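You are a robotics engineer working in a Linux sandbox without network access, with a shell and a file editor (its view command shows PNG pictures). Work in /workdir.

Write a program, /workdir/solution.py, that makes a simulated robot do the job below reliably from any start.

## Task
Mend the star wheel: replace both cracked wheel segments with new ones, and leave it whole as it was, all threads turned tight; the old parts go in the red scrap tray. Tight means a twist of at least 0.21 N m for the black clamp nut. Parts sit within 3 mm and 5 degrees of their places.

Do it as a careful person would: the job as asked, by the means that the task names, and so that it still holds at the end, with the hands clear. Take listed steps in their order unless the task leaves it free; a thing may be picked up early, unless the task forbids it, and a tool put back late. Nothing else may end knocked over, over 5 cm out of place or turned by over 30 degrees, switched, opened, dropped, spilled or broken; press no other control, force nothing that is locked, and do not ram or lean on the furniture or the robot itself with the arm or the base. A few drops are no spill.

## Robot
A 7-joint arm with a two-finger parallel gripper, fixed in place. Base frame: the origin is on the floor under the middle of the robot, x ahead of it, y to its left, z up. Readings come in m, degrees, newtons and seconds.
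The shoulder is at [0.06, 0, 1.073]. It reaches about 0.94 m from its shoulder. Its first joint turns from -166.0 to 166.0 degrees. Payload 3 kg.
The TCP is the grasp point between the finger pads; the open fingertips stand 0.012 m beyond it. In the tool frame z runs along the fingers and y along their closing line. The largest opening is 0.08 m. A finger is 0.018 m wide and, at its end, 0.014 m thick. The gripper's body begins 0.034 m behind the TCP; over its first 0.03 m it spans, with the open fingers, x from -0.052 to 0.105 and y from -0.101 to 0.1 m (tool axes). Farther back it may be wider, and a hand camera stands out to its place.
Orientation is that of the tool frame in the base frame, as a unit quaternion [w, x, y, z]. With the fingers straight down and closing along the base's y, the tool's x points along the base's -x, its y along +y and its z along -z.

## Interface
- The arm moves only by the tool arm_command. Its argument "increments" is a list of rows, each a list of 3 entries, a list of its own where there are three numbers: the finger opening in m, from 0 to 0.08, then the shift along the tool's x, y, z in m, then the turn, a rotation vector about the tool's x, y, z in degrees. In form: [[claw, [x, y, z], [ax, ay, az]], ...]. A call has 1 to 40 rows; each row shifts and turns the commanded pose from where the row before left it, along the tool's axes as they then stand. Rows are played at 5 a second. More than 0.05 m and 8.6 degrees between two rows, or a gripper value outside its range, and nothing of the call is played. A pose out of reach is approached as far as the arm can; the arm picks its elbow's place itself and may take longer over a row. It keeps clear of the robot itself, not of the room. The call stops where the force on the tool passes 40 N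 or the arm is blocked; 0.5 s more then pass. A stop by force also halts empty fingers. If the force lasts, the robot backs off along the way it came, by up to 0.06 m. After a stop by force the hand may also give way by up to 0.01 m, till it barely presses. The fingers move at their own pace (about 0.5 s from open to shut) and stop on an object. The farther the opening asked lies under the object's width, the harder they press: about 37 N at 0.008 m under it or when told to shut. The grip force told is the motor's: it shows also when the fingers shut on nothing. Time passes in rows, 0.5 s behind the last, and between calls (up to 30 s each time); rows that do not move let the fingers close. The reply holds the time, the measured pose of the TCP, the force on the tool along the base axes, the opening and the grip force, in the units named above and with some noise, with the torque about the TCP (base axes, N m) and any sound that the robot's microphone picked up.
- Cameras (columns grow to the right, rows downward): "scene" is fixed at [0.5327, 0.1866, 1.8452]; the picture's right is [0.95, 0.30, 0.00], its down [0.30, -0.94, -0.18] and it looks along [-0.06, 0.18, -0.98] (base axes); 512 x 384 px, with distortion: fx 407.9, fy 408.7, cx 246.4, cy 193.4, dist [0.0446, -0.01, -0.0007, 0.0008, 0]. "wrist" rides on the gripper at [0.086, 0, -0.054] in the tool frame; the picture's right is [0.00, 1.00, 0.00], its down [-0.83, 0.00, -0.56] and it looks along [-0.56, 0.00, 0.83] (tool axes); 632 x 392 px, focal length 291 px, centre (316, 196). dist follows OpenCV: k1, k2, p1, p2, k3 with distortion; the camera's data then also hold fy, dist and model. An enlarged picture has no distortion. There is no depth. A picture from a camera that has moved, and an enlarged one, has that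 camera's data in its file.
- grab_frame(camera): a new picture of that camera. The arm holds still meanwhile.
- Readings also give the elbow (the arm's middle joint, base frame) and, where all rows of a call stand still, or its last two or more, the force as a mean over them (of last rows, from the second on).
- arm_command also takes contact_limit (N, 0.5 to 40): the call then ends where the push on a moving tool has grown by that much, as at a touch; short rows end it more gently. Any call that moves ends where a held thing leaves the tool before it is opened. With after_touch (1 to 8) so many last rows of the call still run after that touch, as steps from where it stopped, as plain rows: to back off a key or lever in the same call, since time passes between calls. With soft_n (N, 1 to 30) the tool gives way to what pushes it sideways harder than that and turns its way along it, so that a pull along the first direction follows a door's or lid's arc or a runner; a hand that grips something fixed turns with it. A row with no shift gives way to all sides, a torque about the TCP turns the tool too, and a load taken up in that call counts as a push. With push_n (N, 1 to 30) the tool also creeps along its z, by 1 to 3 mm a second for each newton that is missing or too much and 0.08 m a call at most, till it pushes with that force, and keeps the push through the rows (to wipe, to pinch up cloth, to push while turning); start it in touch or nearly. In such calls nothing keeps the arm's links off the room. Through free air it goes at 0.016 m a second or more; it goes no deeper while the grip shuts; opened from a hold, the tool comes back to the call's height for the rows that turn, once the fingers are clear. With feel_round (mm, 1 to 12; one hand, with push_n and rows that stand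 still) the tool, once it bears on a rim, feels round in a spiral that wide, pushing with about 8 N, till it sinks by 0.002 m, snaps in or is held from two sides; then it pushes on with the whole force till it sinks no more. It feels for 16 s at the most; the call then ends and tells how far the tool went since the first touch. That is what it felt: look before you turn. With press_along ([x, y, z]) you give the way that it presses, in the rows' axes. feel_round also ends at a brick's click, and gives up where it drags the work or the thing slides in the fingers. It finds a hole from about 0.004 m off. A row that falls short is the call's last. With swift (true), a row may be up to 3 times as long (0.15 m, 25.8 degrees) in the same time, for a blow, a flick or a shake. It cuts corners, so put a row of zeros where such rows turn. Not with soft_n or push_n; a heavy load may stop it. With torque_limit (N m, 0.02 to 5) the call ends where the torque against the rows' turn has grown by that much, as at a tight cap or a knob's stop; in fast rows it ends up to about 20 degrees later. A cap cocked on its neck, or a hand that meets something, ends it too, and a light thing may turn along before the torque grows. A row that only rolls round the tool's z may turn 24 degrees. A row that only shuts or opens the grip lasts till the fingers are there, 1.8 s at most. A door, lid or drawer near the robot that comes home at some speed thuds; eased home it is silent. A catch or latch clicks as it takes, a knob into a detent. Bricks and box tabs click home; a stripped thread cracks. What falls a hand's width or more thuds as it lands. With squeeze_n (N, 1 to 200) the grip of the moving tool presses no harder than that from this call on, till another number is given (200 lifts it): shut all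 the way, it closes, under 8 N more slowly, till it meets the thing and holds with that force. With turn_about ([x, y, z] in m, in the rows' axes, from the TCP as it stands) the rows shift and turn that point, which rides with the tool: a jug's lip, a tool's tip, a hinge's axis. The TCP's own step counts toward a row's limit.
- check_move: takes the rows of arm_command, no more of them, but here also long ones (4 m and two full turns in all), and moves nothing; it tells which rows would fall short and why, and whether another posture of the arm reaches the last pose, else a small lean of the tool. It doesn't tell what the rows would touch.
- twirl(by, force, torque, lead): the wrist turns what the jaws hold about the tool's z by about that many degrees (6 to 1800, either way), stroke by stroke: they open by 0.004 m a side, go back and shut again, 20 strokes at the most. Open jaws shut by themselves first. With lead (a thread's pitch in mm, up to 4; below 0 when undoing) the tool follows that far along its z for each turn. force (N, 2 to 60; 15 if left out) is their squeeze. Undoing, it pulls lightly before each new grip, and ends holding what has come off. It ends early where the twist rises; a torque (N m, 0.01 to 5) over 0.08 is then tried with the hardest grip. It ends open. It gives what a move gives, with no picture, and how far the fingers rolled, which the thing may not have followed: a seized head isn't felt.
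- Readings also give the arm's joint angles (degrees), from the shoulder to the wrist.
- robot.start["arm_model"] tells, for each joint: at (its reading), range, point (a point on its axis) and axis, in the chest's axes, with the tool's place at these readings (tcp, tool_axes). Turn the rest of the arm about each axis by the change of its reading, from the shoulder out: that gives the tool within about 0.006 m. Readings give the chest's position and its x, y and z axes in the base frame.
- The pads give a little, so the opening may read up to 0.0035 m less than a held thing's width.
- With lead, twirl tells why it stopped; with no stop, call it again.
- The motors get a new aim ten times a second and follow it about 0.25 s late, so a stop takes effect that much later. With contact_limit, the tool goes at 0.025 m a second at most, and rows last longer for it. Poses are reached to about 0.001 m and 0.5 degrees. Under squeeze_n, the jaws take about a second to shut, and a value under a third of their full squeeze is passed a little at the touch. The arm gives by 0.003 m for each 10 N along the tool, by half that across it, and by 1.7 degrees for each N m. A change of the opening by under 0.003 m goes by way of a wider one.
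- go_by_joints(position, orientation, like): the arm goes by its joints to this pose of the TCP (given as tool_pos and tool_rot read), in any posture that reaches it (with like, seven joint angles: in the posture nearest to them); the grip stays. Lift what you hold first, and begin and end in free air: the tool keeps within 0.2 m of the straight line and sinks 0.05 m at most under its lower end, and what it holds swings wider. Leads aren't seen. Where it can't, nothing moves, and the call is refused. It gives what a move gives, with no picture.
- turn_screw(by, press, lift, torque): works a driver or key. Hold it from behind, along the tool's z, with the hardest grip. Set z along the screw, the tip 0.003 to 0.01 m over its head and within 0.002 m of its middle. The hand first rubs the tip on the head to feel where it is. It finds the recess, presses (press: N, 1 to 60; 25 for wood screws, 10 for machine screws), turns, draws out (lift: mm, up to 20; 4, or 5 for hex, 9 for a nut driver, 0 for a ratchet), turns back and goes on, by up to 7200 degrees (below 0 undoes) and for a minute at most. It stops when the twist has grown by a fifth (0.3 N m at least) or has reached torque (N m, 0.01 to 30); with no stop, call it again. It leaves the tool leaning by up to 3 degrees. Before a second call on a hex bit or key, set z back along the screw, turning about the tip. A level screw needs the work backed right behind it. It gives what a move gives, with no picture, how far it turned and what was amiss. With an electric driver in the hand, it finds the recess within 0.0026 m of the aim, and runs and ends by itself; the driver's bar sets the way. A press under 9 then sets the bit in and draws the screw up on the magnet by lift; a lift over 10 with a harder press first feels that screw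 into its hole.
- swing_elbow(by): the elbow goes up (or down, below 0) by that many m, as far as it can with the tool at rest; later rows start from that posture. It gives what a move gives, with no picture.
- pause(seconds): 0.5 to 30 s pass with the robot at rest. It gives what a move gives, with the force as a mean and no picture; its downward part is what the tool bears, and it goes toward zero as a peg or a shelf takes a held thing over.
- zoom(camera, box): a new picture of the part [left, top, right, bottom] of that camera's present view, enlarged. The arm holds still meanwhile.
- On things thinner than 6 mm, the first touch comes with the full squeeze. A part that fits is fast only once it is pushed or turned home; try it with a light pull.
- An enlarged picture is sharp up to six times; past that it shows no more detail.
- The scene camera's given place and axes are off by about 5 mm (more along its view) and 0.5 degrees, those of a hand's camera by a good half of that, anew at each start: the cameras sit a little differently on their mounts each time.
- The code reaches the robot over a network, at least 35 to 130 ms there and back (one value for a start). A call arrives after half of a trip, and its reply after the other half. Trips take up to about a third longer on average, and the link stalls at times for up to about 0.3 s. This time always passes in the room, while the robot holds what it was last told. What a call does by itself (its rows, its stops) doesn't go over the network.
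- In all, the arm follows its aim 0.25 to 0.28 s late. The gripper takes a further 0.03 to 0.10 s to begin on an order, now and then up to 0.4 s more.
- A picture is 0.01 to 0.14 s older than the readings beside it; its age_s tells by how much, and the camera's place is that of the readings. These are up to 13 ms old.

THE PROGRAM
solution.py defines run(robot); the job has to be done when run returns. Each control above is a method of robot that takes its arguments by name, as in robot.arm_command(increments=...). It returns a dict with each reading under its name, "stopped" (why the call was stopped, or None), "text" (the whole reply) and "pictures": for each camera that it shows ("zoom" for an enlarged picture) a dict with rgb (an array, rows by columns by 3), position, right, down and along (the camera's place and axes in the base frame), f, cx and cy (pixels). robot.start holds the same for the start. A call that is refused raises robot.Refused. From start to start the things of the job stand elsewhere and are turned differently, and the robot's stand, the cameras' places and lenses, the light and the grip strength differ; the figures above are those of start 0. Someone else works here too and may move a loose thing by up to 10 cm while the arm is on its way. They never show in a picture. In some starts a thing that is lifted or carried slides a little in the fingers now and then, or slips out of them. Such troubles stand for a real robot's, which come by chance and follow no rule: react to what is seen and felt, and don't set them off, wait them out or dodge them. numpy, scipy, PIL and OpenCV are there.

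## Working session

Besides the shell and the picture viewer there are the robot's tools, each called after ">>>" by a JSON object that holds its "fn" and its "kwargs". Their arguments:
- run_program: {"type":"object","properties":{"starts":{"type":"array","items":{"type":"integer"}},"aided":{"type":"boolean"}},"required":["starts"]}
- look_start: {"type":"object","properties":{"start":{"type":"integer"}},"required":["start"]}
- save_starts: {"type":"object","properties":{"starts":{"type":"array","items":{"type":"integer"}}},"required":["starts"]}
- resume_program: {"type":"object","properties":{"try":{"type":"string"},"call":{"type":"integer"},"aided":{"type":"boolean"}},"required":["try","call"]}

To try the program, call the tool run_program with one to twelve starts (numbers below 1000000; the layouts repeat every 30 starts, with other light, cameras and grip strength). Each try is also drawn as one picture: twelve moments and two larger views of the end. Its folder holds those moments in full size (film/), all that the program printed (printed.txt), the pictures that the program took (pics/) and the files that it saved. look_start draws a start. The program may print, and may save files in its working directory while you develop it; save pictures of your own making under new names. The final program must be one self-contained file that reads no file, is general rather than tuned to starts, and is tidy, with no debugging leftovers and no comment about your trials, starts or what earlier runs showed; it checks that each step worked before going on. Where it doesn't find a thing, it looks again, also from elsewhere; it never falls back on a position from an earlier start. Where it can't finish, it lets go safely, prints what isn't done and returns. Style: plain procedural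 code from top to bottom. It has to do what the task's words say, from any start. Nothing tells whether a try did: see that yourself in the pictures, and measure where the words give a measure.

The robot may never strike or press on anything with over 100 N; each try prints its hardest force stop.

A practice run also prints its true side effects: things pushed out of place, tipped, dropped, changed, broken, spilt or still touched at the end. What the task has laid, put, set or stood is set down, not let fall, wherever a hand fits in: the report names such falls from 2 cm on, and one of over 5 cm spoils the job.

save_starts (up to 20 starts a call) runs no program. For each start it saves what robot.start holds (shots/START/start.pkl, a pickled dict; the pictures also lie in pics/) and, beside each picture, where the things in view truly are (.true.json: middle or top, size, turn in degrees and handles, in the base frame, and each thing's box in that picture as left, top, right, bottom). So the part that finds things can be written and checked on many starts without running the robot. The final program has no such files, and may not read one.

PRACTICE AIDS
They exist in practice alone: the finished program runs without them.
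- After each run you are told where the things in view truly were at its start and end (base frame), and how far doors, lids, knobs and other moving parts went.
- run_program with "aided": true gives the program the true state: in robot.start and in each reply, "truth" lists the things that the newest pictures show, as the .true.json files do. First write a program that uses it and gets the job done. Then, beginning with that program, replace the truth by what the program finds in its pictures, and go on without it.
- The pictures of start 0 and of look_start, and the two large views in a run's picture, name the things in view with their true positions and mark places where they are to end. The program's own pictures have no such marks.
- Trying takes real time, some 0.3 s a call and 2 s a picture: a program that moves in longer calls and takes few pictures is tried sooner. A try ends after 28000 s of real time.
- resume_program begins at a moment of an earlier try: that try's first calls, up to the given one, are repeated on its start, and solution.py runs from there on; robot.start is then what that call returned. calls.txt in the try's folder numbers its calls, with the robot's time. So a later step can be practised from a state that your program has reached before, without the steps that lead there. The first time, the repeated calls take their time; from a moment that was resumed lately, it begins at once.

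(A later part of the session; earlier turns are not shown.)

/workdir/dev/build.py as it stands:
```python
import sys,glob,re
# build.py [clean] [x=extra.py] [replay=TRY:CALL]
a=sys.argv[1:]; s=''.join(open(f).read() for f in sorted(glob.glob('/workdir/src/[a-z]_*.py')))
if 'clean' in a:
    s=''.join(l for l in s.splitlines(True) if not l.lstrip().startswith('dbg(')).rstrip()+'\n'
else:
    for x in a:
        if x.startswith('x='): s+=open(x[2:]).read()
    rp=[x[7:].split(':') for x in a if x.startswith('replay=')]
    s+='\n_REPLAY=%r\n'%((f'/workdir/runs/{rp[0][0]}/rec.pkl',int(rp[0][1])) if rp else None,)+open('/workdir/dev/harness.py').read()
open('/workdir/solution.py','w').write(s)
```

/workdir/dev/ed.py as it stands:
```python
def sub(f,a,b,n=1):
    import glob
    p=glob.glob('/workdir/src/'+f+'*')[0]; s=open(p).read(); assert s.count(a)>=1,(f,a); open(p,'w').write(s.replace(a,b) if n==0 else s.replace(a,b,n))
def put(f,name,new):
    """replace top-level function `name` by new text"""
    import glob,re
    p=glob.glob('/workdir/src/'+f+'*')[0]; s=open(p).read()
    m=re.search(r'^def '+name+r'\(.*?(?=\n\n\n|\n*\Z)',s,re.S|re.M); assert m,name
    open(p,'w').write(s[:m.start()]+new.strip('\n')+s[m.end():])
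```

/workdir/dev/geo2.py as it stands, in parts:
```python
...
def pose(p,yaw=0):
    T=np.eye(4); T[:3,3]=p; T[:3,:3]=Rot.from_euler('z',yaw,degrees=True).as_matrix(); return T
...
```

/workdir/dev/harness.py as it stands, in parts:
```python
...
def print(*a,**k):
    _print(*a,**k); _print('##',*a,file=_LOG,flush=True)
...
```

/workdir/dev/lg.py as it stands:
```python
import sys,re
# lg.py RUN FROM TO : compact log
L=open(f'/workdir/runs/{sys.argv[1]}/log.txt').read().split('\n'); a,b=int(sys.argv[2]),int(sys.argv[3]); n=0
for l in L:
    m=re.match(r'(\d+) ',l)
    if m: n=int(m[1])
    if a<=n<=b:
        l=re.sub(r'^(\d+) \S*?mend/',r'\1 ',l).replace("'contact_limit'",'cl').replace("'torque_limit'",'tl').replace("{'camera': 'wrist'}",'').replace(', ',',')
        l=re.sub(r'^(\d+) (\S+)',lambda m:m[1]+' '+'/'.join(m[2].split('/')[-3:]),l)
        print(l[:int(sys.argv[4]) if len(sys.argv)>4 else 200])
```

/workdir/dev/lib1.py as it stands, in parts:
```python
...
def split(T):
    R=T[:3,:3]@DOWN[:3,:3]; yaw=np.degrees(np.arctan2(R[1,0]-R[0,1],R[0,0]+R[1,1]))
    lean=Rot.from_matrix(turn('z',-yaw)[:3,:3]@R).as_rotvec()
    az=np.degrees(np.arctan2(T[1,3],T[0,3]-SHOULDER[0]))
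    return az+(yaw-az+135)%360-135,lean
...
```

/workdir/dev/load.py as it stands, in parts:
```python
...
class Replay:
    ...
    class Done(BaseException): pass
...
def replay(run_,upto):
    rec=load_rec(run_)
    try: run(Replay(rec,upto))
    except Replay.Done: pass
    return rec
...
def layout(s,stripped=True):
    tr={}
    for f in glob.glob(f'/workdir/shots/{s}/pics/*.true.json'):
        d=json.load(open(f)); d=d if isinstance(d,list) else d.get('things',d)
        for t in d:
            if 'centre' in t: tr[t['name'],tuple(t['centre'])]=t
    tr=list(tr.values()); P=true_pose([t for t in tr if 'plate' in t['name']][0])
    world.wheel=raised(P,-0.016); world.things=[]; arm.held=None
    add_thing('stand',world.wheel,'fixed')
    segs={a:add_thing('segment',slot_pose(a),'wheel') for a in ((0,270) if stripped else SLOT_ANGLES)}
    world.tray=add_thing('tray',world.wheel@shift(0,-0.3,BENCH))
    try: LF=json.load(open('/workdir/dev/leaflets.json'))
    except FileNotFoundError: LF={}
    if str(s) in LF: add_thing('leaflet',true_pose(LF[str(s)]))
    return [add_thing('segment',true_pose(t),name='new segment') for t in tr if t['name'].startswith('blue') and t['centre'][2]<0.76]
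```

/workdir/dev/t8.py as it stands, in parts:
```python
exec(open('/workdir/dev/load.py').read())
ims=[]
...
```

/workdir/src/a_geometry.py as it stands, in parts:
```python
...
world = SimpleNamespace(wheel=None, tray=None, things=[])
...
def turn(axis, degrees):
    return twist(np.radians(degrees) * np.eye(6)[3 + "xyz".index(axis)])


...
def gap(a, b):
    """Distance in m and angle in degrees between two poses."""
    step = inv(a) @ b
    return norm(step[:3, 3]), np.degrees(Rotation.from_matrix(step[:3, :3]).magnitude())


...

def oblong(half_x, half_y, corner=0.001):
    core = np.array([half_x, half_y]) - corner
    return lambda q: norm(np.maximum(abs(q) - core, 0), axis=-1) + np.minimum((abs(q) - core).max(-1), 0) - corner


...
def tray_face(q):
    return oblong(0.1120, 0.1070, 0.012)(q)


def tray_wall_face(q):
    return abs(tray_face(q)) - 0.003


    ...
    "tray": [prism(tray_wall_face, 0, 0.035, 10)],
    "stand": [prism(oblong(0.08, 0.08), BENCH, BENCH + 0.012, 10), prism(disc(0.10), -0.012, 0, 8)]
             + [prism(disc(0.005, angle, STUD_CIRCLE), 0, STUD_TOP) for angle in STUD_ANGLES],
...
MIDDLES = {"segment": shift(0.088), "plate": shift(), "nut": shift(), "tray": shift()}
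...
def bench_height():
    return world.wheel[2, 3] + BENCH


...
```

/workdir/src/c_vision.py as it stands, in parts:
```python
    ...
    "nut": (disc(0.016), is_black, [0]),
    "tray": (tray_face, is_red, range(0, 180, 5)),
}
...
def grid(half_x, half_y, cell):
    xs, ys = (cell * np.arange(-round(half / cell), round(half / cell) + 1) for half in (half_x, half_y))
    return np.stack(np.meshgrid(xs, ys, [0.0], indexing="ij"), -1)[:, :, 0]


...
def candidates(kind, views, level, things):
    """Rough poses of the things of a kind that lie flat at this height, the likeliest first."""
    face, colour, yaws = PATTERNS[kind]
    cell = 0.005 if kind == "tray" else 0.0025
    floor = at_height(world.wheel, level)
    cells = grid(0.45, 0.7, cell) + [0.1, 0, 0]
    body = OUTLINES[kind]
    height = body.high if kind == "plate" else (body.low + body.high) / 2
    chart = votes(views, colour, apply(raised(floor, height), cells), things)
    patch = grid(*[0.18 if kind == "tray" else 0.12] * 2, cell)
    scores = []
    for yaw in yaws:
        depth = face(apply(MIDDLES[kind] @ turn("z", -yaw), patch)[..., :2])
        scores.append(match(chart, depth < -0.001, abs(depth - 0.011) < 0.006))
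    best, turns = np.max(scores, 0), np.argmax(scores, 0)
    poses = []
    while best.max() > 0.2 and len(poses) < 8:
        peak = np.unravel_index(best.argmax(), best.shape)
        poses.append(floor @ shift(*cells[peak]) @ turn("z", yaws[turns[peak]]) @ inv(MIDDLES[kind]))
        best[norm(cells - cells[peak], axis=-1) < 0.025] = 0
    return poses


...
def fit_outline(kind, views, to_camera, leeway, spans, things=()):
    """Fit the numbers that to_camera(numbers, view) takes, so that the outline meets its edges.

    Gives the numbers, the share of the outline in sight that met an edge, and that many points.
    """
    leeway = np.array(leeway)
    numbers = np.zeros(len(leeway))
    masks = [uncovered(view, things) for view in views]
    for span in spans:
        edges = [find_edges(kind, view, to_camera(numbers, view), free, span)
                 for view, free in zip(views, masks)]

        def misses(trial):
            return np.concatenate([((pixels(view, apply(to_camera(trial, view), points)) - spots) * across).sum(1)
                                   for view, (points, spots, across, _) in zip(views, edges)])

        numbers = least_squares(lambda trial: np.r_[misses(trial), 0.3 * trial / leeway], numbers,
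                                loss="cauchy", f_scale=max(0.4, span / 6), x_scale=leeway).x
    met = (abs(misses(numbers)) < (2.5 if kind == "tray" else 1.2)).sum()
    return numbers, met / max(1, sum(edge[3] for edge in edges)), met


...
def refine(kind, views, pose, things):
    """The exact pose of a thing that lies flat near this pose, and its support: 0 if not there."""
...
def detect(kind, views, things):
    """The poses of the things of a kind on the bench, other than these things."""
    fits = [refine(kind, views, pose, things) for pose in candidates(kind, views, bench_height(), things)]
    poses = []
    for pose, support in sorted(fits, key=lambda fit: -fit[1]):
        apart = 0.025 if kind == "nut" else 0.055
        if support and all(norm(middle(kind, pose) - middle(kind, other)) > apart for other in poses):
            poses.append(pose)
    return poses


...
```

View /workdir/dev/m.png

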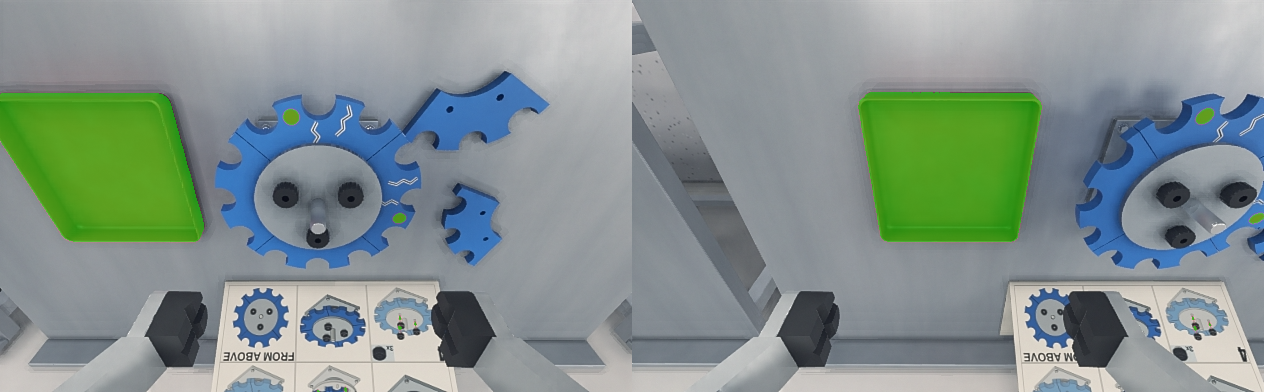

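```bash
cd /workdir && python3 - <<'E'
exec(open('/workdir/dev/ed.py').read())
sub('a_','''def oblong(half_x, half_y, corner=0.001):
    core = np.array([half_x, half_y]) - corner
''','''def square(half, corner=0.001):
    core = half - corner
''')
sub('a_','oblong(0.1120, 0.1070, 0.012)','square(0.1095, 0.012)')
sub('a_','abs(tray_face(q)) - 0.003','abs(tray_face(q)) - 0.005')
sub('a_','oblong(0.08, 0.08)','square(0.08)')
sub('c_','range(0, 180, 5)','range(0, 90, 5)')
sub('c_','(2.5 if kind == "tray" else 1.2)','(4.0 if kind == "tray" else 1.2)')
sub('c_','''    cell = 0.005 if kind == "tray" else 0.0025
''','''    cell, reach, margin = (0.005, 0.2, 0.02) if kind == "tray" else (0.0025, 0.12, 0.011)
''')
sub('c_','''grid(*[0.18 if kind == "tray" else 0.12] * 2, cell)''','grid(reach, reach, cell)')
sub('c_','abs(depth - 0.011) < 0.006','abs(depth - margin) < 0.006')
E
cat > dev/t6.py <<'E'
exec(open('/workdir/dev/load.py').read())
def dbg(*a):
    if a[:2]==('refine','tray') and a[2]>0.45: print(a[2],np.round(a[4]*1000),end=' ')
class Stop(BaseException): pass
def unscrew(*a): raise Replay.Done()
for r in sys.argv[1:]:
    rec=replay(r,41); s=int(r.split('start')[1])
    W=world.wheel; tray=world.tray; got=[t for t in world.things if t.name=='new segment']; lf=[t for t in world.things if t.kind=='leaflet']
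    sp=layout(s%30)
    lt=[t for t in world.things if t.kind=='leaflet']
    print('\n',r,'wheel',np.round(gap(W,world.wheel),4),'tray',tray and (tray.pose[:2,3]-world.tray.pose[:2,3])*1000,'spares',[np.round(min(gap(g.pose@MIDDLES['segment'],t.pose@MIDDLES['segment']) for t in sp),3) for g in got],'leaf',lf and lt and np.round(gap(lf[0].pose,lt[0].pose),3))
E
(python3 dev/t6.py 020_start{0,2,3,4,5,6} > /tmp/a.txt 2>&1 &  python3 dev/t6.py 020_start{8,10} 018_start{1,7,9,24} > /tmp/b.txt 2>&1; wait); cat /tmp/a.txt /tmp/b.txt
```

```text
0.7 [-12.   5.  -0.] 0.73 [21.  5. -1.] 
 020_start0 wheel [0.   0.09] tray [4.051 3.331] spares [array([0.002, 0.458]), array([0.002, 0.447])] leaf [0.005 0.09 ]
0.63 [-7.  6.  1.] 0.68 [ 15.  25. 259.] 0.65 [ -15.  -15. -264.] 
 020_start2 wheel [0.001 0.156] tray [2.944 5.165] spares [array([0.001, 0.403]), array([0.001, 0.04 ])] leaf [0.    0.156]
0.66 [-8.  5.  1.] 0.64 [ -8. -25.   1.] 
 020_start3 wheel [0.001 0.047] tray [-2.061 -1.261] spares [array([0.001, 0.403]), array([0.002, 0.21 ])] leaf [0.008 0.047]
0.68 [-12.   5.   1.] 0.69 [13.  5.  1.] 0.68 [ -7. -20.   1.] 
 020_start4 wheel [0.001 0.056] tray [-1.229 -0.79 ] spares [array([0.001, 0.325]), array([0.001, 0.328])] leaf [0.002 0.056]
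0.68 [-7.  9. -1.] 0.68 [-12. -16.  -1.] 
 020_start5 wheel [0.001 0.319] tray [-1.713 -2.945] spares [array([0.002, 0.153]), array([0.001, 0.749])] leaf [0.002 0.681]
0.62 [-7. 10. -1.] 0.61 [  7. -17.  86.] 0.62 [-12. -15.  -1.] 
 020_start6 wheel [0.    0.027] tray [-2.259  0.058] spares [array([0.002, 0.502]), array([0.001, 0.052])] leaf [0.002 0.027]
0.68 [-8.  6.  2.] 0.68 [ -8. -24.   2.] 
 020_start8 wheel [0.001 0.051] tray [-2.736 -0.743] spares [array([0.001, 0.217]), array([0.001, 0.142])] leaf [0.007 0.051]
0.68 [-8.  5. -1.] 
 020_start10 wheel [0.    0.055] tray [-1.551 -2.   ] spares [array([0.001, 0.355]), array([0.   , 0.047])] leaf [0.008 1.055]
0.62 [-8.  5. -1.] 
 018_start1 wheel [0.001 0.002] tray [-1.911 -2.21 ] spares [array([0.001, 0.012]), array([0.001, 0.468])] leaf [0.006 1.002]
0.66 [-7.  6.  2.] 
 018_start7 wheel [0.    0.135] tray [-2.489 -1.072] spares [array([0.002, 0.368]), array([0.001, 0.313])] leaf [0.005 1.135]
0.7 [-8.  5.  0.] 0.71 [  1. -17.  87.] 0.71 [ 14.  25. 262.] 
 018_start9 wheel [0.001 0.001] tray [-2.38  -1.768] spares [array([0.001, 0.08 ]), array([0.001, 0.302])] leaf [0.006 0.001]
0.71 [-8.  5.  1.] 
 018_start24 wheel [0.    0.003] tray [-2.859  0.209] spares [array([0.002, 0.385]), array([0.001, 0.303])] leaf [0.001 1.003]
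```

```bash
cd /workdir && python3 - <<'E'
exec(open('/workdir/dev/ed.py').read())
sub('a_','''def square(half, corner=0.001):
    core = half - corner
''','''def oblong(half_x, half_y, corner=0.001):
    core = np.array([half_x, half_y]) - corner
''')
sub('a_','square(0.1095, 0.012)','oblong(0.1120, 0.1070, 0.012)')
sub('a_','abs(tray_face(q)) - 0.005','abs(tray_face(q)) - 0.003')
sub('a_','square(0.08)','oblong(0.08, 0.08)')
sub('c_','(4.0 if kind == "tray" else 1.2)','(2.5 if kind == "tray" else 1.2)')
sub('c_','''    fits = [refine(kind, views, pose, things) for pose in candidates(kind, views, bench_height(), things)]
''','''    fits = [refine(kind, views, pose @ turn("z", spin), things) for spin in ((0, 90) if kind == "tray" else (0,))
            for pose in candidates(kind, views, bench_height(), things)]
''')
E
sed -i 's/a\[2\]>0.45/a[2]>0.7/; s/,.spares.,.*$/)/' dev/t6.py
(python3 dev/t6.py 020_start{0,2,3,4,5,6} > /tmp/a.txt 2>&1 &  python3 dev/t6.py 020_start{8,10} 018_start{1,7,9,24} > /tmp/b.txt 2>&1; wait); cat /tmp/a.txt /tmp/b.txt; python3 dev/build.py
```

```text
0.87 [-8.  2. -2.] 0.76 [-8. 27. -2.] 0.87 [ -3. -23.  -2.] 0.86 [-16.  -4.  85.] 
 020_start0 wheel [0.   0.09] tray [ 2.954 -1.356]
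0.86 [-9.  4.  0.] 0.86 [ -4. -21.  -0.] 0.86 [-16.  -0.  87.] 
 020_start2 wheel [0.001 0.156] tray [1.813 0.74 ]
0.87 [-5.  3. -0.] 0.87 [-5. 28.  0.] 0.87 [31. -6. 88.] 0.87 [-20.   0.  88.] 
 020_start3 wheel [0.001 0.047] tray [ 1.058 -0.823]
0.87 [-10.   3.   2.] 0.87 [ -5. -22.   2.] 0.85 [-15.   1.  89.] 
 020_start4 wheel [0.001 0.056] tray [ 2.397 -0.716]
0.87 [-4.  7.  1.] 0.87 [ -9. -18.   1.] 0.87 [-21.  -4.  89.] 
 020_start5 wheel [0.001 0.319] tray [ 1.809 -2.795]
0.86 [-5.  7. -1.] 0.86 [-10. -18.  -1.] 0.87 [-20.  -4.  86.] 
 020_start6 wheel [0.    0.027] tray [ 0.345 -2.543]
0.87 [-10.   4.   1.] 0.87 [15.  4.  1.] 0.87 [ -7. -20. -87.] 0.87 [-5. 29.  0.] 
 020_start8 wheel [0.001 0.051] tray [ 0.419 -0.125]
0.87 [-10.   2.   0.] 0.87 [-5. 27.  1.] 0.86 [ -5. -23.   0.] 0.86 [-15.  -4.  88.] 
 020_start10 wheel [0.    0.055] tray [ 2.149 -1.911]
0.87 [-10.   3.  -3.] 0.87 [ -5. -22.  -3.] 0.86 [-15.  -4.  84.] 
 018_start1 wheel [0.001 0.002] tray [ 2.003 -1.91 ]
0.87 [-9.  4.  2.] 0.87 [ -4. -21.   1.] 0.87 [-16.  -0.  88.] 
 018_start7 wheel [0.    0.135] tray [ 0.689 -0.409]
0.87 [-10.   3.  -1.] 0.77 [ -5. -17.  -2.] 0.86 [-15.  -4.  86.] 
 018_start9 wheel [0.001 0.001] tray [ 1.029 -1.343]
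0.87 [-10.   3.   2.] 0.87 [ -5. -22.   2.] 0.86 [-15.   1.  90.] 
 018_start24 wheel [0.    0.003] tray [-0.194 -2.031]
```

>>> {"fn": "run_program", "kwargs": {"starts": [0,2,3,4,5,6,8,10], "aided": true}}

```text
start 0: the program ran to its end; ended at 617 s after 287 calls; force stops 0; side effects: sw cracked1 was dropped, not set down; picture: runs/021_start0/film.png
truly, at the start (base frame, m): blue wheel segment middle [0.629, 0.488, 0.81], turned -45.0 degrees; blue wheel segment middle [0.494, 0.651, 0.748], turned -105.0 degrees; blue wheel segment middle [0.271, 0.58, 0.748], turned -80.0 degrees; blue wheel segment middle [0.629, 0.368, 0.81], turned -135.0 degrees; round clamp plate middle [0.569, 0.428, 0.846], turned -45.0 degrees; black clamp nut middle [0.6, 0.459, 0.836], turned -45.0 degrees; black clamp nut middle [0.527, 0.439, 0.836], turned -45.0 degrees; black clamp nut middle [0.581, 0.385, 0.836], turned -45.0 degrees; cracked wheel segment middle [0.509, 0.488, 0.81], turned 45.0 degrees; cracked wheel segment middle [0.509, 0.368, 0.81], turned 135.0 degrees; red scrap tray top [0.781, 0.216, 0.744], turned -45.0 degrees
truly, at the end (base frame, m): blue wheel segment middle [0.629, 0.488, 0.81], turned -45.0 degrees; blue wheel segment middle [0.494, 0.651, 0.748], turned -105.0 degrees; blue wheel segment middle [0.271, 0.58, 0.748], turned -80.0 degrees; blue wheel segment middle [0.629, 0.368, 0.81], turned -135.0 degrees; round clamp plate middle [0.155, 0.778, 0.768], turned 45.0 degrees; black clamp nut middle [0.568, 0.236, 0.75], turned -11.0 degrees; black clamp nut middle [0.495, 0.245, 0.75], turned -136.0 degrees; black clamp nut middle [0.591, 0.173, 0.75], turned -71.0 degrees; cracked wheel segment middle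 [0.748, 0.18, 0.752], turned 135.0 degrees; cracked wheel segment middle [0.681, 0.318, 0.769], turned 74.0 degrees; red scrap tray middle [0.781, 0.216, 0.757], turned -45.0 degrees
Looking for the tray.
Looking for the tray.
The cracked segment slipped out.
Looking for the cracked segment.
Stopped because the hand can't get at the cracked segment. Not done: put the cracked segments in the tray; fit the new segments; put the plate back and tighten the nuts; check the result.

start 2: the program ran to its end; ended at 838 s after 534 calls; force stops 0; side effects: none; picture: runs/021_start2/film.png
truly, at the start (base frame, m): blue wheel segment middle [0.594, 0.452, 0.81], turned -45.0 degrees; blue wheel segment middle [0.45, 0.493, 0.748], turned -153.0 degrees; blue wheel segment middle [0.18, 0.633, 0.748], turned -75.0 degrees; blue wheel segment middle [0.594, 0.333, 0.81], turned -135.0 degrees; round clamp plate middle [0.534, 0.392, 0.846], turned -45.0 degrees; black clamp nut middle [0.565, 0.424, 0.836], turned -45.0 degrees; black clamp nut middle [0.491, 0.404, 0.836], turned -45.0 degrees; black clamp nut middle [0.545, 0.35, 0.836], turned -45.0 degrees; cracked wheel segment middle [0.474, 0.452, 0.81], turned 45.0 degrees; cracked wheel segment middle [0.474, 0.333, 0.81], turned 135.0 degrees; red scrap tray top [0.746, 0.18, 0.744], turned -45.0 degrees
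truly, at the end (base frame, m): blue wheel segment middle [0.594, 0.452, 0.81], turned -45.0 degrees; blue wheel segment middle [0.474, 0.333, 0.81], turned 135.0 degrees; blue wheel segment middle [0.474, 0.453, 0.81], turned 45.0 degrees; blue wheel segment middle [0.594, 0.332, 0.81], turned -135.0 degrees; round clamp plate middle [0.535, 0.393, 0.846], turned -45.0 degrees; black clamp nut middle [0.735, 0.383, 0.75], turned 113.0 degrees; black clamp nut middle [0.535, 0.202, 0.75], turned -132.0 degrees; black clamp nut middle [0.46, 0.21, 0.75], turned -57.0 degrees; cracked wheel segment middle [0.713, 0.146, 0.752], turned 135.0 degrees; cracked wheel segment middle [0.781, 0.214, 0.752], turned -45.0 degrees; red scrap tray top [0.746, 0.18, 0.744], turned -45.0 degrees; leaflet middle [0.744, 0.648, 0.873], turned -54.0 degrees; red scrap tray middle [0.746, 0.18, 0.757], turned -45.0 degrees
Stopped because the plate could not be brought to its place. Not done: put the plate back and tighten the nuts; check the result.

start 3: the program ran to its end; ended at 1661 s after 747 calls; force stops 0; side effects: none; picture: runs/021_start3/film.png
truly, at the start (base frame, m): blue wheel segment middle [0.664, 0.452, 0.81], turned -45.0 degrees; blue wheel segment middle [0.454, 0.601, 0.748], turned 132.0 degrees; blue wheel segment middle [0.289, 0.555, 0.748], turned -67.0 degrees; blue wheel segment middle [0.664, 0.333, 0.81], turned -135.0 degrees; round clamp plate middle [0.605, 0.392, 0.846], turned -45.0 degrees; black clamp nut middle [0.636, 0.424, 0.836], turned -45.0 degrees; black clamp nut middle [0.562, 0.404, 0.836], turned -45.0 degrees; black clamp nut middle [0.616, 0.35, 0.836], turned -45.0 degrees; cracked wheel segment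 middle [0.545, 0.452, 0.81], turned 45.0 degrees; cracked wheel segment middle [0.545, 0.333, 0.81], turned 135.0 degrees; red scrap tray top [0.817, 0.18, 0.744], turned -45.0 degrees
truly, at the end (base frame, m): blue wheel segment middle [0.664, 0.452, 0.81], turned -45.0 degrees; blue wheel segment middle [0.454, 0.601, 0.748], turned 132.0 degrees; blue wheel segment middle [0.289, 0.555, 0.748], turned -67.0 degrees; blue wheel segment middle [0.664, 0.333, 0.81], turned -135.0 degrees; round clamp plate middle [0.286, 0.753, 0.768], turned 15.0 degrees; black clamp nut middle [0.606, 0.2, 0.75], turned -8.0 degrees; black clamp nut middle [0.53, 0.212, 0.75], turned -129.0 degrees; black clamp nut middle [0.625, 0.137, 0.75], turned -103.0 degrees; cracked wheel segment middle [0.783, 0.145, 0.752], turned 135.0 degrees; cracked wheel segment middle [0.416, 0.477, 0.748], turned 105.0 degrees; red scrap tray top [0.817, 0.18, 0.744], turned -45.0 degrees; leaflet middle [0.807, 0.641, 0.873], turned -43.0 degrees
Looking for the tray.
Looking for the tray.
Looking for the tray.
Looking for the cracked segment.
Looking for the tray.
Looking for the tray.
Looking for the tray.
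Looking for the tray.
Looking for the tray.
Looking for the tray.
Looking for the tray.
Looking for the tray.
Looking for the tray.
Looking for the tray.
Looking for the tray.
Looking for the tray.
Looking for the tray.
Looking for the tray.
Looking for the tray.
Looking for the tray.
Looking for the tray.
Looking for the tray.
Looking for the tray.
Looking for the tray.
Looking for the tray.
Stopped because the cracked segment could not be brought to its place. Not done: put the cracked segments in the tray; fit the new segments; put the plate back and tighten the nuts; check the result.

start 4: the program ran to its end; ended at 824 s after 507 calls; force stops 0; side effects: none; picture: runs/021_start4/film.png
truly, at the start (base frame, m): blue wheel segment middle [0.558, 0.417, 0.81], turned -45.0 degrees; blue wheel segment middle [0.388, 0.613, 0.748], turned -112.0 degrees; blue wheel segment middle [0.294, 0.436, 0.748], turned -30.0 degrees; blue wheel segment middle [0.558, 0.297, 0.81], turned -135.0 degrees; round clamp plate middle [0.498, 0.357, 0.846], turned -45.0 degrees; black clamp nut middle [0.53, 0.388, 0.836], turned -45.0 degrees; black clamp nut middle [0.456, 0.369, 0.836], turned -45.0 degrees; black clamp nut middle [0.51, 0.315, 0.836], turned -45.0 degrees; cracked wheel segment middle [0.439, 0.417, 0.81], turned 45.0 degrees; cracked wheel segment middle [0.439, 0.297, 0.81], turned 135.0 degrees; red scrap tray top [0.711, 0.145, 0.744], turned -45.0 degrees
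truly, at the end (base frame, m): blue wheel segment middle [0.558, 0.417, 0.81], turned -45.0 degrees; blue wheel segment middle [0.439, 0.418, 0.81], turned 45.0 degrees; blue wheel segment middle [0.438, 0.297, 0.81], turned 135.0 degrees; blue wheel segment middle [0.559, 0.297, 0.81], turned -135.0 degrees; round clamp plate middle [0.499, 0.357, 0.846], turned -45.0 degrees; black clamp nut middle [0.677, 0.412, 0.75], turned 111.0 degrees; black clamp nut middle [0.7, 0.347, 0.75], turned -42.0 degrees; black clamp nut middle [0.498, 0.166, 0.75], turned -72.0 degrees; cracked wheel segment middle [0.677, 0.109, 0.752], turned 135.0 degrees; cracked wheel segment middle [0.747, 0.18, 0.752], turned -45.0 degrees; red scrap tray top [0.711, 0.145, 0.744], turned -45.0 degrees; leaflet middle [0.721, 0.621, 0.873], turned -45.0 degrees; red scrap tray middle [0.711, 0.145, 0.757], turned -45.0 degrees
Stopped because the plate could not be brought to its place. Not done: put the plate back and tighten the nuts; check the result.

start 5: the program ran to its end; ended at 864 s after 511 calls; force stops 0; side effects: none; picture: runs/021_start5/film.png
truly, at the start (base frame, m): blue wheel segment middle [0.523, 0.382, 0.81], turned -45.0 degrees; blue wheel segment middle [0.248, 0.607, 0.748], turned -148.0 degrees; blue wheel segment middle [0.293, 0.429, 0.748], turned 49.0 degrees; blue wheel segment middle [0.523, 0.262, 0.81], turned -135.0 degrees; round clamp plate middle [0.463, 0.322, 0.846], turned -45.0 degrees; black clamp nut middle [0.494, 0.353, 0.836], turned -45.0 degrees; black clamp nut middle [0.421, 0.333, 0.836], turned -45.0 degrees; black clamp nut middle [0.474, 0.279, 0.836], turned -45.0 degrees; cracked wheel segment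 middle [0.403, 0.382, 0.81], turned 45.0 degrees; cracked wheel segment middle [0.403, 0.262, 0.81], turned 135.0 degrees; red scrap tray top [0.675, 0.11, 0.744], turned -45.0 degrees; red scrap tray middle [0.675, 0.11, 0.757], turned -45.0 degrees
truly, at the end (base frame, m): blue wheel segment middle [0.523, 0.382, 0.81], turned -45.0 degrees; blue wheel segment middle [0.403, 0.382, 0.81], turned 45.0 degrees; blue wheel segment middle [0.403, 0.262, 0.81], turned 135.0 degrees; blue wheel segment middle [0.523, 0.262, 0.81], turned -135.0 degrees; round clamp plate middle [0.464, 0.323, 0.846], turned -45.0 degrees; black clamp nut middle [0.645, 0.375, 0.75], turned 108.0 degrees; black clamp nut middle [0.666, 0.312, 0.75], turned -39.0 degrees; black clamp nut middle [0.462, 0.129, 0.75], turned -68.0 degrees; cracked wheel segment middle [0.643, 0.074, 0.752], turned 135.0 degrees; cracked wheel segment middle [0.711, 0.142, 0.752], turned -45.0 degrees; red scrap tray top [0.675, 0.11, 0.744], turned -45.0 degrees; red scrap tray middle [0.675, 0.11, 0.757], turned -45.0 degrees; leaflet middle [0.783, 0.488, 0.873], turned -48.0 degrees
Stopped because the plate could not be brought to its place. Not done: put the plate back and tighten the nuts; check the result.

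start 6: the program ran to its end; ended at 809 s after 472 calls; force stops 0; side effects: none; picture: runs/021_start6/film.png
truly, at the start (base frame, m): blue wheel segment middle [0.64, -0.05, 0.81], turned -90.0 degrees; blue wheel segment middle [0.581, 0.167, 0.748], turned -92.0 degrees; blue wheel segment middle [0.433, 0.242, 0.748], turned 122.0 degrees; blue wheel segment middle [0.555, -0.135, 0.81], turned 180.0 degrees; round clamp plate middle [0.555, -0.05, 0.846], turned -90.0 degrees; black clamp nut middle [0.599, -0.05, 0.836], turned -90.0 degrees; black clamp nut middle [0.533, -0.012, 0.836], turned -90.0 degrees; black clamp nut middle [0.533, -0.088, 0.836], turned -90.0 degrees; cracked wheel segment middle [0.555, 0.035, 0.81], turned 0.0 degrees; cracked wheel segment middle [0.47, -0.05, 0.81], turned 90.0 degrees; red scrap tray top [0.555, -0.35, 0.744], turned -90.0 degrees
truly, at the end (base frame, m): blue wheel segment middle [0.64, -0.05, 0.81], turned -90.0 degrees; blue wheel segment middle [0.47, -0.05, 0.81], turned 90.0 degrees; blue wheel segment middle [0.555, 0.035, 0.81], turned 0.0 degrees; blue wheel segment middle [0.555, -0.135, 0.81], turned -180.0 degrees; round clamp plate middle [0.556, -0.049, 0.846], turned -90.0 degrees; black clamp nut middle [0.433, -0.201, 0.75], turned -32.0 degrees; black clamp nut middle [0.734, -0.32, 0.75], turned -174.0 degrees; black clamp nut middle [0.39, -0.139, 0.75], turned -109.0 degrees; cracked wheel segment middle [0.506, -0.353, 0.752], turned 90.0 degrees; cracked wheel segment middle [0.605, -0.353, 0.752], turned -90.0 degrees; red scrap tray top [0.555, -0.35, 0.744], turned -90.0 degrees; leaflet middle [0.819, -0.047, 0.873], turned -96.0 degrees; red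 scrap tray middle [0.555, -0.35, 0.757], turned -90.0 degrees
Stopped because the plate could not be brought to its place. Not done: put the plate back and tighten the nuts; check the result.

start 8: the program ran to its end; ended at 809 s after 487 calls; force stops 0; side effects: none; picture: runs/021_start8/film.png
truly, at the start (base frame, m): blue wheel segment middle [0.487, 0.346, 0.81], turned -45.0 degrees; blue wheel segment middle [0.337, 0.531, 0.748], turned 158.0 degrees; blue wheel segment middle [0.19, 0.424, 0.748], turned -31.0 degrees; blue wheel segment middle [0.488, 0.227, 0.81], turned -135.0 degrees; round clamp plate middle [0.428, 0.286, 0.846], turned -45.0 degrees; black clamp nut middle [0.459, 0.318, 0.836], turned -45.0 degrees; black clamp nut middle [0.385, 0.298, 0.836], turned -45.0 degrees; black clamp nut middle [0.439, 0.244, 0.836], turned -45.0 degrees; cracked wheel segment middle [0.368, 0.346, 0.81], turned 45.0 degrees; cracked wheel segment middle [0.368, 0.227, 0.81], turned 135.0 degrees; red scrap tray top [0.64, 0.074, 0.744], turned -45.0 degrees
truly, at the end (base frame, m): blue wheel segment middle [0.487, 0.347, 0.81], turned -45.0 degrees; blue wheel segment middle [0.368, 0.227, 0.81], turned 135.0 degrees; blue wheel segment middle [0.367, 0.346, 0.81], turned 45.0 degrees; blue wheel segment middle [0.488, 0.227, 0.81], turned -135.0 degrees; round clamp plate middle [0.428, 0.286, 0.846], turned -45.0 degrees; black clamp nut middle [0.619, 0.288, 0.75], turned 78.0 degrees; black clamp nut middle [0.427, 0.096, 0.75], turned -131.0 degrees; black clamp nut middle [0.746, 0.222, 0.75], turned -68.0 degrees; cracked wheel segment middle [0.609, 0.038, 0.752], turned 135.0 degrees; cracked wheel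 segment middle [0.676, 0.107, 0.752], turned -45.0 degrees; red scrap tray top [0.64, 0.074, 0.744], turned -45.0 degrees; leaflet middle [0.655, 0.507, 0.873], turned -50.0 degrees; red scrap tray middle [0.64, 0.074, 0.757], turned -45.0 degrees
Stopped because the plate could not be brought to its place. Not done: put the plate back and tighten the nuts; check the result.

start 10: the program ran to its end; ended at 791 s after 480 calls; force stops 0; side effects: none; picture: runs/021_start10/film.png
truly, at the start (base frame, m): blue wheel segment middle [0.488, 0.488, 0.81], turned -45.0 degrees; blue wheel segment middle [0.205, 0.684, 0.748], turned -73.0 degrees; blue wheel segment middle [0.075, 0.569, 0.748], turned 115.0 degrees; blue wheel segment middle [0.488, 0.368, 0.81], turned -135.0 degrees; round clamp plate middle [0.428, 0.428, 0.846], turned -45.0 degrees; black clamp nut middle [0.459, 0.459, 0.836], turned -45.0 degrees; black clamp nut middle [0.385, 0.439, 0.836], turned -45.0 degrees; black clamp nut middle [0.439, 0.385, 0.836], turned -45.0 degrees; cracked wheel segment middle [0.368, 0.488, 0.81], turned 45.0 degrees; cracked wheel segment middle [0.368, 0.368, 0.81], turned 135.0 degrees; red scrap tray top [0.64, 0.216, 0.744], turned -45.0 degrees
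truly, at the end (base frame, m): blue wheel segment middle [0.488, 0.488, 0.81], turned -45.0 degrees; blue wheel segment middle [0.367, 0.368, 0.81], turned 135.0 degrees; blue wheel segment middle [0.368, 0.488, 0.81], turned 45.0 degrees; blue wheel segment middle [0.488, 0.368, 0.81], turned -135.0 degrees; round clamp plate middle [0.427, 0.428, 0.846], turned -45.0 degrees; black clamp nut middle [0.617, 0.427, 0.75], turned 77.0 degrees; black clamp nut middle [0.447, 0.237, 0.75], turned -102.0 degrees; black clamp nut middle [0.693, 0.436, 0.75], turned -75.0 degrees; cracked wheel segment middle [0.61, 0.179, 0.752], turned 135.0 degrees; cracked wheel segment middle [0.676, 0.247, 0.752], turned -45.0 degrees; red scrap tray top [0.64, 0.216, 0.744], turned -45.0 degrees; leaflet middle [0.6, 0.717, 0.873], turned -48.0 degrees; red scrap tray middle [0.64, 0.216, 0.757], turned -45.0 degrees
Stopped because the plate could not be brought to its place. Not done: put the plate back and tighten the nuts; check the result.
```

```bash
cd /workdir && sed -i "s/l=re.sub(r'^(\\\\d+) (\\\\S+)'/l=re.sub(r\"\\\\{'squeeze_n': \\\\d+\\\\}|'squeeze_n': \\\\d+,\",'',l).replace('the force on the tool changed by as much as was asked; the commanded pose now lies on the r','touch'); l=re.sub(r'^(\\\\d+) (\\\\S+)'/" dev/lg.py; grep -n "slipped\|# tray\|Looking" runs/021_start0/log.txt; python3 dev/lg.py 021_start0 222 262 230 | grep -v "refine\|settle\|look grab"
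```

```text
268:# tray 0.008964899
291:# tray 0.0074916044
294:## Looking for the tray.
326:# tray 0.0068013757
329:## Looking for the tray.
358:## The cracked segment slipped out.
361:## Looking for the cracked segment.
225 bring/pick_up/move 6 {cl: 5} t 468.6 [0.5122,0.4851,0.8177] F [-0.2,0.5,-0.6] T 0.02 w 0.0579 0 
226 bring/pick_up/grip 1  t 469.9 [0.5118,0.4851,0.8177] F [-0.2,0.2,0.6] T -0.02 w 0.0501 22 
227 bring/pick_up/move 2 {cl: 15} t 470.9 [0.5115,0.4848,0.8209] F [-0.2,0.2,-0.3] T 0.02 w 0.0507 37 
228 bring/pick_up/move 7 {cl: 15} t 472.9 [0.513,0.4854,0.8561] F [0.0,0.4,-1.6] T -0.01 w 0.0507 37 
229 put_in_tray/carry_over/travel 31  t 479.8 [0.7496,0.1832,0.8619] F [0.7,0.3,-1.3] T -0.01 w 0.0507 36 
# in hand segment 0.98 59 [-0.349   0.259   0.4936] [-0.1051  0.0911 -0.0481]
# tray 0.008964899
232 bring/put_in_tray/set_down 17 {cl: 4} t 485.8 [0.7501,0.1823,0.7604] F [0.1,0.2,-1.0] T 0.01 w 0.0507 36 ['stopped in row 16: touch']
233 set_down/let_go/grip 1  t 487.1 [0.7501,0.1822,0.7605] F [0.3,0.5,0.2] T 0.0 w 0.0584 0 
234 set_down/let_go/move 4  t 488.6 [0.7503,0.1822,0.7846] F [-0.4,-0.9,-0.1] T 0.0 w 0.0584 0 
235 set_down/let_go/move 2  t 489.6 [0.7498,0.1823,0.8349] F [-0.3,-0.8,-0.6] T 0.02 w 0.0584 0 
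# grasp cracked segment 1 [0. 0.] [0.5691 0.4279 0.8022]
236 bring/pick_up/grip 1  t 490.4 [0.751,0.1829,0.8358] F [0.6,0.3,-0.3] T 0.03 w 0.0584 0 
237 bring/pick_up/travel 11  t 493.3 [0.5109,0.3693,0.8932] F [-0.1,-0.3,-0.1] T 0.01 w 0.0584 0 
238 bring/pick_up/move 2  t 494.3 [0.51,0.37,0.8481] F [-0.7,0.3,-0.2] T 0.02 w 0.0584 0 
245 bring/pick_up/move 6 {cl: 5} t 501.0 [0.5113,0.3695,0.8172] F [0.7,0.0,0.1] T -0.02 w 0.0584 0 
246 bring/pick_up/grip 1  t 502.0 [0.5114,0.3696,0.8171] F [0.9,-0.1,1.2] T -0.01 w 0.0502 22 
247 bring/pick_up/move 2 {cl: 15} t 503.0 [0.5115,0.3697,0.8209] F [0.0,0.8,-1.8] T -0.04 w 0.0501 37 
248 bring/pick_up/move 7 {cl: 15} t 505.1 [0.5114,0.3685,0.8556] F [-0.2,0.6,-0.5] T 0.02 w 0.0501 37 
249 put_in_tray/carry_over/travel 23  t 510.4 [0.7452,0.2486,0.8593] F [-0.4,0.2,-1.2] T 0.03 w 0.05 36 
# in hand segment 0.91 48 [-0.3613  0.2557  4.8463] [ 0.0252  0.1626 -0.1608]
# tray 0.0074916044
252 bring/put_in_tray/set_down 17 {cl: 4} t 514.8 [0.7447,0.2496,0.7801] F [-0.9,1.5,-0.7] T -0.04 w 0.05 36 ['stopped in row 9: toucho']
253 put_in_tray/set_down/move 3  t 516.0 [0.7471,0.2485,0.8341] F [0.8,-0.1,-1.3] T 0.03 w 0.05 36 
## Looking for the tray.
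254 find_again/look_from/travel 20  t 520.6 [0.7836,0.2147,1.0708] F [0.7,0.5,-1.8] T -0.01 w 0.0499 36 
256 find_again/look_from/travel 18  t 525.2 [0.692,0.123,1.0703] F [0.0,-0.2,-2.0] T -0.02 w 0.0499 36 
258 find_again/look_from/travel 18  t 529.8 [0.6423,0.2153,1.0713] F [0.1,0.2,-1.1] T 0.03 w 0.0499 36 
260 find_again/look_from/travel 33  t 537.3 [0.6275,0.4837,1.0715] F [-0.3,-0.3,-0.9] T -0.05 w 0.0499 36 
262 find_again/look_from/travel 40  t 546.4 [0.6089,0.4655,1.0705] F [-0.8,-0.6,-1.9] T 0.03 w 0.0499 36 
```

```bash
cd /workdir && for s in 2 4 5 6 8 10; do echo "== $s"; grep -A6 "# seat" runs/021_start$s/log.txt | grep "# seat\|# refine" | head -7 | cut -c3-; done; grep "# tray" runs/021_start*/log.txt | cut -c10- | tr '\n' ' '
```

```text
== 2
seat new segment [-0.685  -0.0454  0.133 ]
refine segment 0.9 82 [-0.0005 -0.0003 -0.0019]
seat new segment [ 0.5019 -0.4183  0.6517]
refine segment 0.94 77 [ 0.0005 -0.0006  0.0009]
seat plate [-0.1998  1.233   0.3489]
refine plate 0.0 0 [0. 0. 0.]
seat plate [0.844  0.4461 0.4497]
== 4
seat new segment [ 0.5893 -0.0484  0.5432]
refine segment 1.0 74 [ 0.     -0.     -0.0002]
seat new segment [ 0.2991 -0.3751  0.5279]
refine segment 0.98 79 [ 0.     -0.0003 -0.0028]
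seat plate [ 0.1663 -0.1931 -0.0094]
refine plate 0.0 0 [0. 0. 0.]
seat plate [ 1.1417 -0.5867 -0.0269]
== 5
seat new segment [0.2046 0.4388 0.1163]
refine segment 0.97 75 [ 0.0005 -0.0001 -0.0006]
seat new segment [ 0.4981 -0.0822  9.2918]
seat new segment [0.7314 0.0842 0.4826]
refine segment 0.96 76 [-0.0003 -0.0001 -0.0007]
seat plate [-0.1881 -0.3188  0.0361]
refine plate 0.0 0 [0. 0. 0.]
== 6
seat new segment [ 0.2452 -0.035   0.7622]
refine segment 0.97 71 [ 0.0002 -0.0002 -0.0003]
seat new segment [ 0.8826 -0.5496  0.012 ]
refine segment 0.95 71 [ 0.0008 -0.0001 -0.0009]
seat plate [ 0.2068 -0.7474 -0.4227]
refine plate 0.0 0 [0. 0. 0.]
seat plate [ 0.6951  0.035  -0.1633]
== 8
seat new segment [-0.1125  0.7932  0.3708]
refine segment 0.96 86 [-0.0002  0.0006 -0.0055]
seat new segment [ 1.7962  0.3511 12.3842]
seat new segment [ 2.3264 -0.1864 12.1899]
seat new segment [0.1377 0.7293 0.9266]
refine segment 0.96 79 [ 0.0001  0.0007 -0.0012]
seat plate [ 0.6111 -0.3899 -0.1748]
== 10
seat new segment [0.6286 0.1244 1.1655]
refine segment 1.0 77 [ 0.0005  0.     -0.002 ]
seat new segment [ 0.5609 -0.0635  0.4575]
refine segment 0.92 61 [ 0.0006 -0.0001 -0.0017]
seat plate [0.5377 0.5014 0.3215]
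refine plate 0.0 0 [0. 0. 0.]
seat plate [1.0651 0.0777 0.1336]
start0/log.txt:# tray 0.008964899 start0/log.txt:# tray 0.0074916044 start0/log.txt:# tray 0.0068013757 start10/log.txt:# tray 0.0068457765 start10/log.txt:# tray 0.009077919 start2/log.txt:# tray 0.008327144 start2/log.txt:# tray 0.008577403 start3/log.txt:# tray 0.008799406 start3/log.txt:# tray 0.010034552 start3/log.txt:# tray 0.0085047465 start3/log.txt:# tray 0.007814518 start3/log.txt:# tray 0.00895279 start3/log.txt:# tray 0.008371545 start3/log.txt:# tray 0.010264628 start3/log.txt:# tray 0.0092393765 start3/log.txt:# tray 0.008787297 start3/log.txt:# tray 0.009049664 start3/log.txt:# tray 0.009804476 start3/log.txt:# tray 0.008779224 start3/log.txt:# tray 0.008686386 start3/log.txt:# tray 0.010946784 start3/log.txt:# tray 0.010042625 start3/log.txt:# tray 0.0094250515 start3/log.txt:# tray 0.009606691 start3/log.txt:# tray 0.008222197 start3/log.txt:# tray 0.00929185 start3/log.txt:# tray 0.010809545 start3/log.txt:# tray 0.009606691 start3/log.txt:# tray 0.0089366445 start3/log.txt:# tray 0.008972972 start3/log.txt:# tray 0.008674277 start3/log.txt:# tray 0.0095299985 start4/log.txt:# tray 0.007499677 start4/log.txt:# tray 0.012880231 start5/log.txt:# tray 0.007128326 start5/log.txt:# tray 0.0069830148 start6/log.txt:# tray 0.005352299 start6/log.txt:# tray 0.0091223195 start8/log.txt:# tray 0.007604624 start8/log.txt:# tray 0.011104205 
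```

```bash
cd /workdir && python3 dev/lg.py 021_start0 266 290 200 | grep -v "refine tray\|settle\|look grab"; cat > dev/tr.py <<'E'
import pickle,sys
rec=pickle.load(open(f'/workdir/runs/{sys.argv[1]}/rec.pkl','rb')); last={}
for n,(name,kw,r) in enumerate(rec):
    if int(sys.argv[3])<=n<=int(sys.argv[4]):
        l=[(t['centre'],t['yaw'],t['tilt']) for t in r.get('truth',[]) if sys.argv[2] in t['name'] and 'centre' in t]
        if l and l!=last: print(n,name,r.get('tool_pos'),l); last=l
E
python3 dev/tr.py 021_start0 cracked 274 290;  python3 dev/tr.py 018_start7 plate 149 170; grep -n "Looking for the cracked" -B6 runs/021_start3/log.txt | cut -c1-200 | sed 's/mend[^ ]*\///'
```

```text
# in hand segment 0.91 52 [-0.0181  0.0684  0.0758] [ 0.047   0.2766 -0.0026]
# tray 0.0068013757
268 bring/put_in_tray/set_down 17 {cl: 4} t 562.5 [0.7468,0.2534,0.7798] F [-0.2,1.7,-0.3] T -0.05 w 0.0499 36 ['stopped in row 10: touch']
269 put_in_tray/set_down/move 3  t 563.7 [0.745,0.2526,0.8339] F [0.7,-0.6,-1.6] T 0.01 w 0.0499 36 
## Looking for the tray.
270 find_again/look_from/travel 20  t 568.3 [0.7816,0.2154,1.0709] F [-0.9,-0.7,-1.8] T -0.03 w 0.0496 35 
272 find_again/look_from/travel 18  t 573.0 [0.6892,0.1232,1.071] F [-0.3,-0.1,-1.0] T -0.04 w 0.0496 35 
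274 find_again/look_from/travel 18  t 577.7 [0.6399,0.2157,1.0707] F [0.2,0.0,-1.7] T -0.01 w 0.0496 35 
276 find_again/look_from/travel 33  t 585.4 [0.6278,0.485,1.072] F [0.2,0.3,-1.2] T 0.03 w 0.0496 35 
278 find_again/look_from/travel 40  t 594.5 [0.6077,0.4655,1.0709] F [0.3,0.7,-1.1] T -0.02 w 0.0496 35 
279 find_again/look_from/travel 8  t 596.7 [0.6064,0.4635,1.0716] F [0.2,0.5,-0.2] T -0.02 w 0.0496 34 
281 put_in_tray/carry_over/travel 34  t 604.1 [0.7144,0.3007,0.9136] F [0.4,0.2,-1.0] T -0.02 w 0.0002 26 ['heard: thud','stopped in row 26: the held thing left the tool; the commanded pose is now the
## The cracked segment slipped out.
282 bring/recover/move 3  t 605.5 [0.7154,0.3011,0.9731] F [-0.3,-0.9,-0.4] T -0.01 w 0.0002 27 
283 bring/recover/grip 1  t 606.7 [0.7151,0.3011,0.974] F [-0.4,-0.7,-0.1] T -0.01 w 0.0801 0 
## Looking for the cracked segment.
284 find_again/look_from/travel 10  t 609.4 [0.6386,0.2165,1.0703] F [-0.2,0.3,-0.6] T 0.0 w 0.0801 0 
# refine segment 0.24 25 [-0.0019 -0.0021  0.0319]
# refine segment 0.56 50 [ 0.0014 -0.      0.0769]
# refine segment 0.2 19 [ 0.0052 -0.0085  0.1076]
# refine segment 0.21 21 [ 0.0035  0.0007 -0.0605]
# refine segment 0.17 15 [ 0.0039  0.0036 -0.0583]
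# refine segment 0.26 20 [-0.0057 -0.0014  0.121 ]
# refine segment 0.48 29 [-0.0088 -0.0097  0.1793]
# refine segment 0.22 15 [0.0052 0.0062 0.1432]
## Stopped because the hand can't get at the cracked segment. Not done: put the cracked segments in the tray; fit the new segments; put the plate back and tighten the nuts; check the result.
286 stand_down/grip 1  t 612.9 [0.6387,0.2165,1.0703] F [-0.7,-0.2,0.9] T 0.01 w 0.0801 0 
287 stand_down/move 8 {cl: 10} t 616.7 [0.6389,0.215,1.15] F [-0.9,-0.2,0.0] T -0.02 w 0.0801 0 

274 arm_command [0.6399, 0.2157, 1.0707] [([0.748, 0.18, 0.752], 135.0, 0), ([0.638, 0.214, 1.053], 135.0, 0)]
276 arm_command [0.6278, 0.485, 1.072] [([0.748, 0.18, 0.752], 135.0, 0), ([0.63, 0.487, 1.054], -45.0, 0)]
278 arm_command [0.6077, 0.4655, 1.0709] [([0.748, 0.18, 0.752], 135.0, 0), ([0.608, 0.462, 1.054], -165.0, 0)]
279 arm_command [0.6064, 0.4635, 1.0716] [([0.748, 0.18, 0.752], 135.0, 0), ([0.609, 0.461, 1.054], -136.0, 0)]
281 arm_command [0.7144, 0.3007, 0.9136] [([0.748, 0.18, 0.752], 135.0, 0), ([0.681, 0.318, 0.769], 74.0, 24)]
149 arm_command [0.5695, 0.3576, 0.8641] [([0.569, 0.357, 0.846], -45.0, 0)]
150 arm_command [0.5689, 0.3572, 0.8665] [([0.569, 0.357, 0.849], -45.0, 0)]
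151 arm_command [0.5689, 0.3572, 0.9029] [([0.569, 0.357, 0.885], -45.0, 0)]
152 arm_command [0.3918, 0.5072, 0.8877] [([0.506, 0.421, 0.85], -35.0, 16)]
394-298 set_down 16 {'squeeze_n': 200, 'contact_limit': 4} t 618.7 [0.4199, 0.4803, 0.7535] F [-0.1, -0.2, 1.0] T 0.02 w 0.0502 33 ['stopped in row 14: the force on the tool changed by
395-299 grip 1 {'squeeze_n': 25} t 619.7 [0.4199, 0.4802, 0.7535] F [-0.3, 0.2, -1.1] T 0.01 w 0.0582 0 
396-300 move 4 {'squeeze_n': 25} t 621.0 [0.4186, 0.4785, 0.7785] F [-0.1, 0.3, 0.0] T -0.05 w 0.0582 0 
397-301 move 2 {'squeeze_n': 25} t 622.0 [0.4189, 0.4786, 0.8267] F [0.1, -0.4, -0.8] T 0.0 w 0.0582 0 
398-302 look grab_frame {'camera': 'wrist'} 
399-# refine segment 0.55 75 [-0.0003  0.0012 -0.0044]
400:## Looking for the cracked segment.
```

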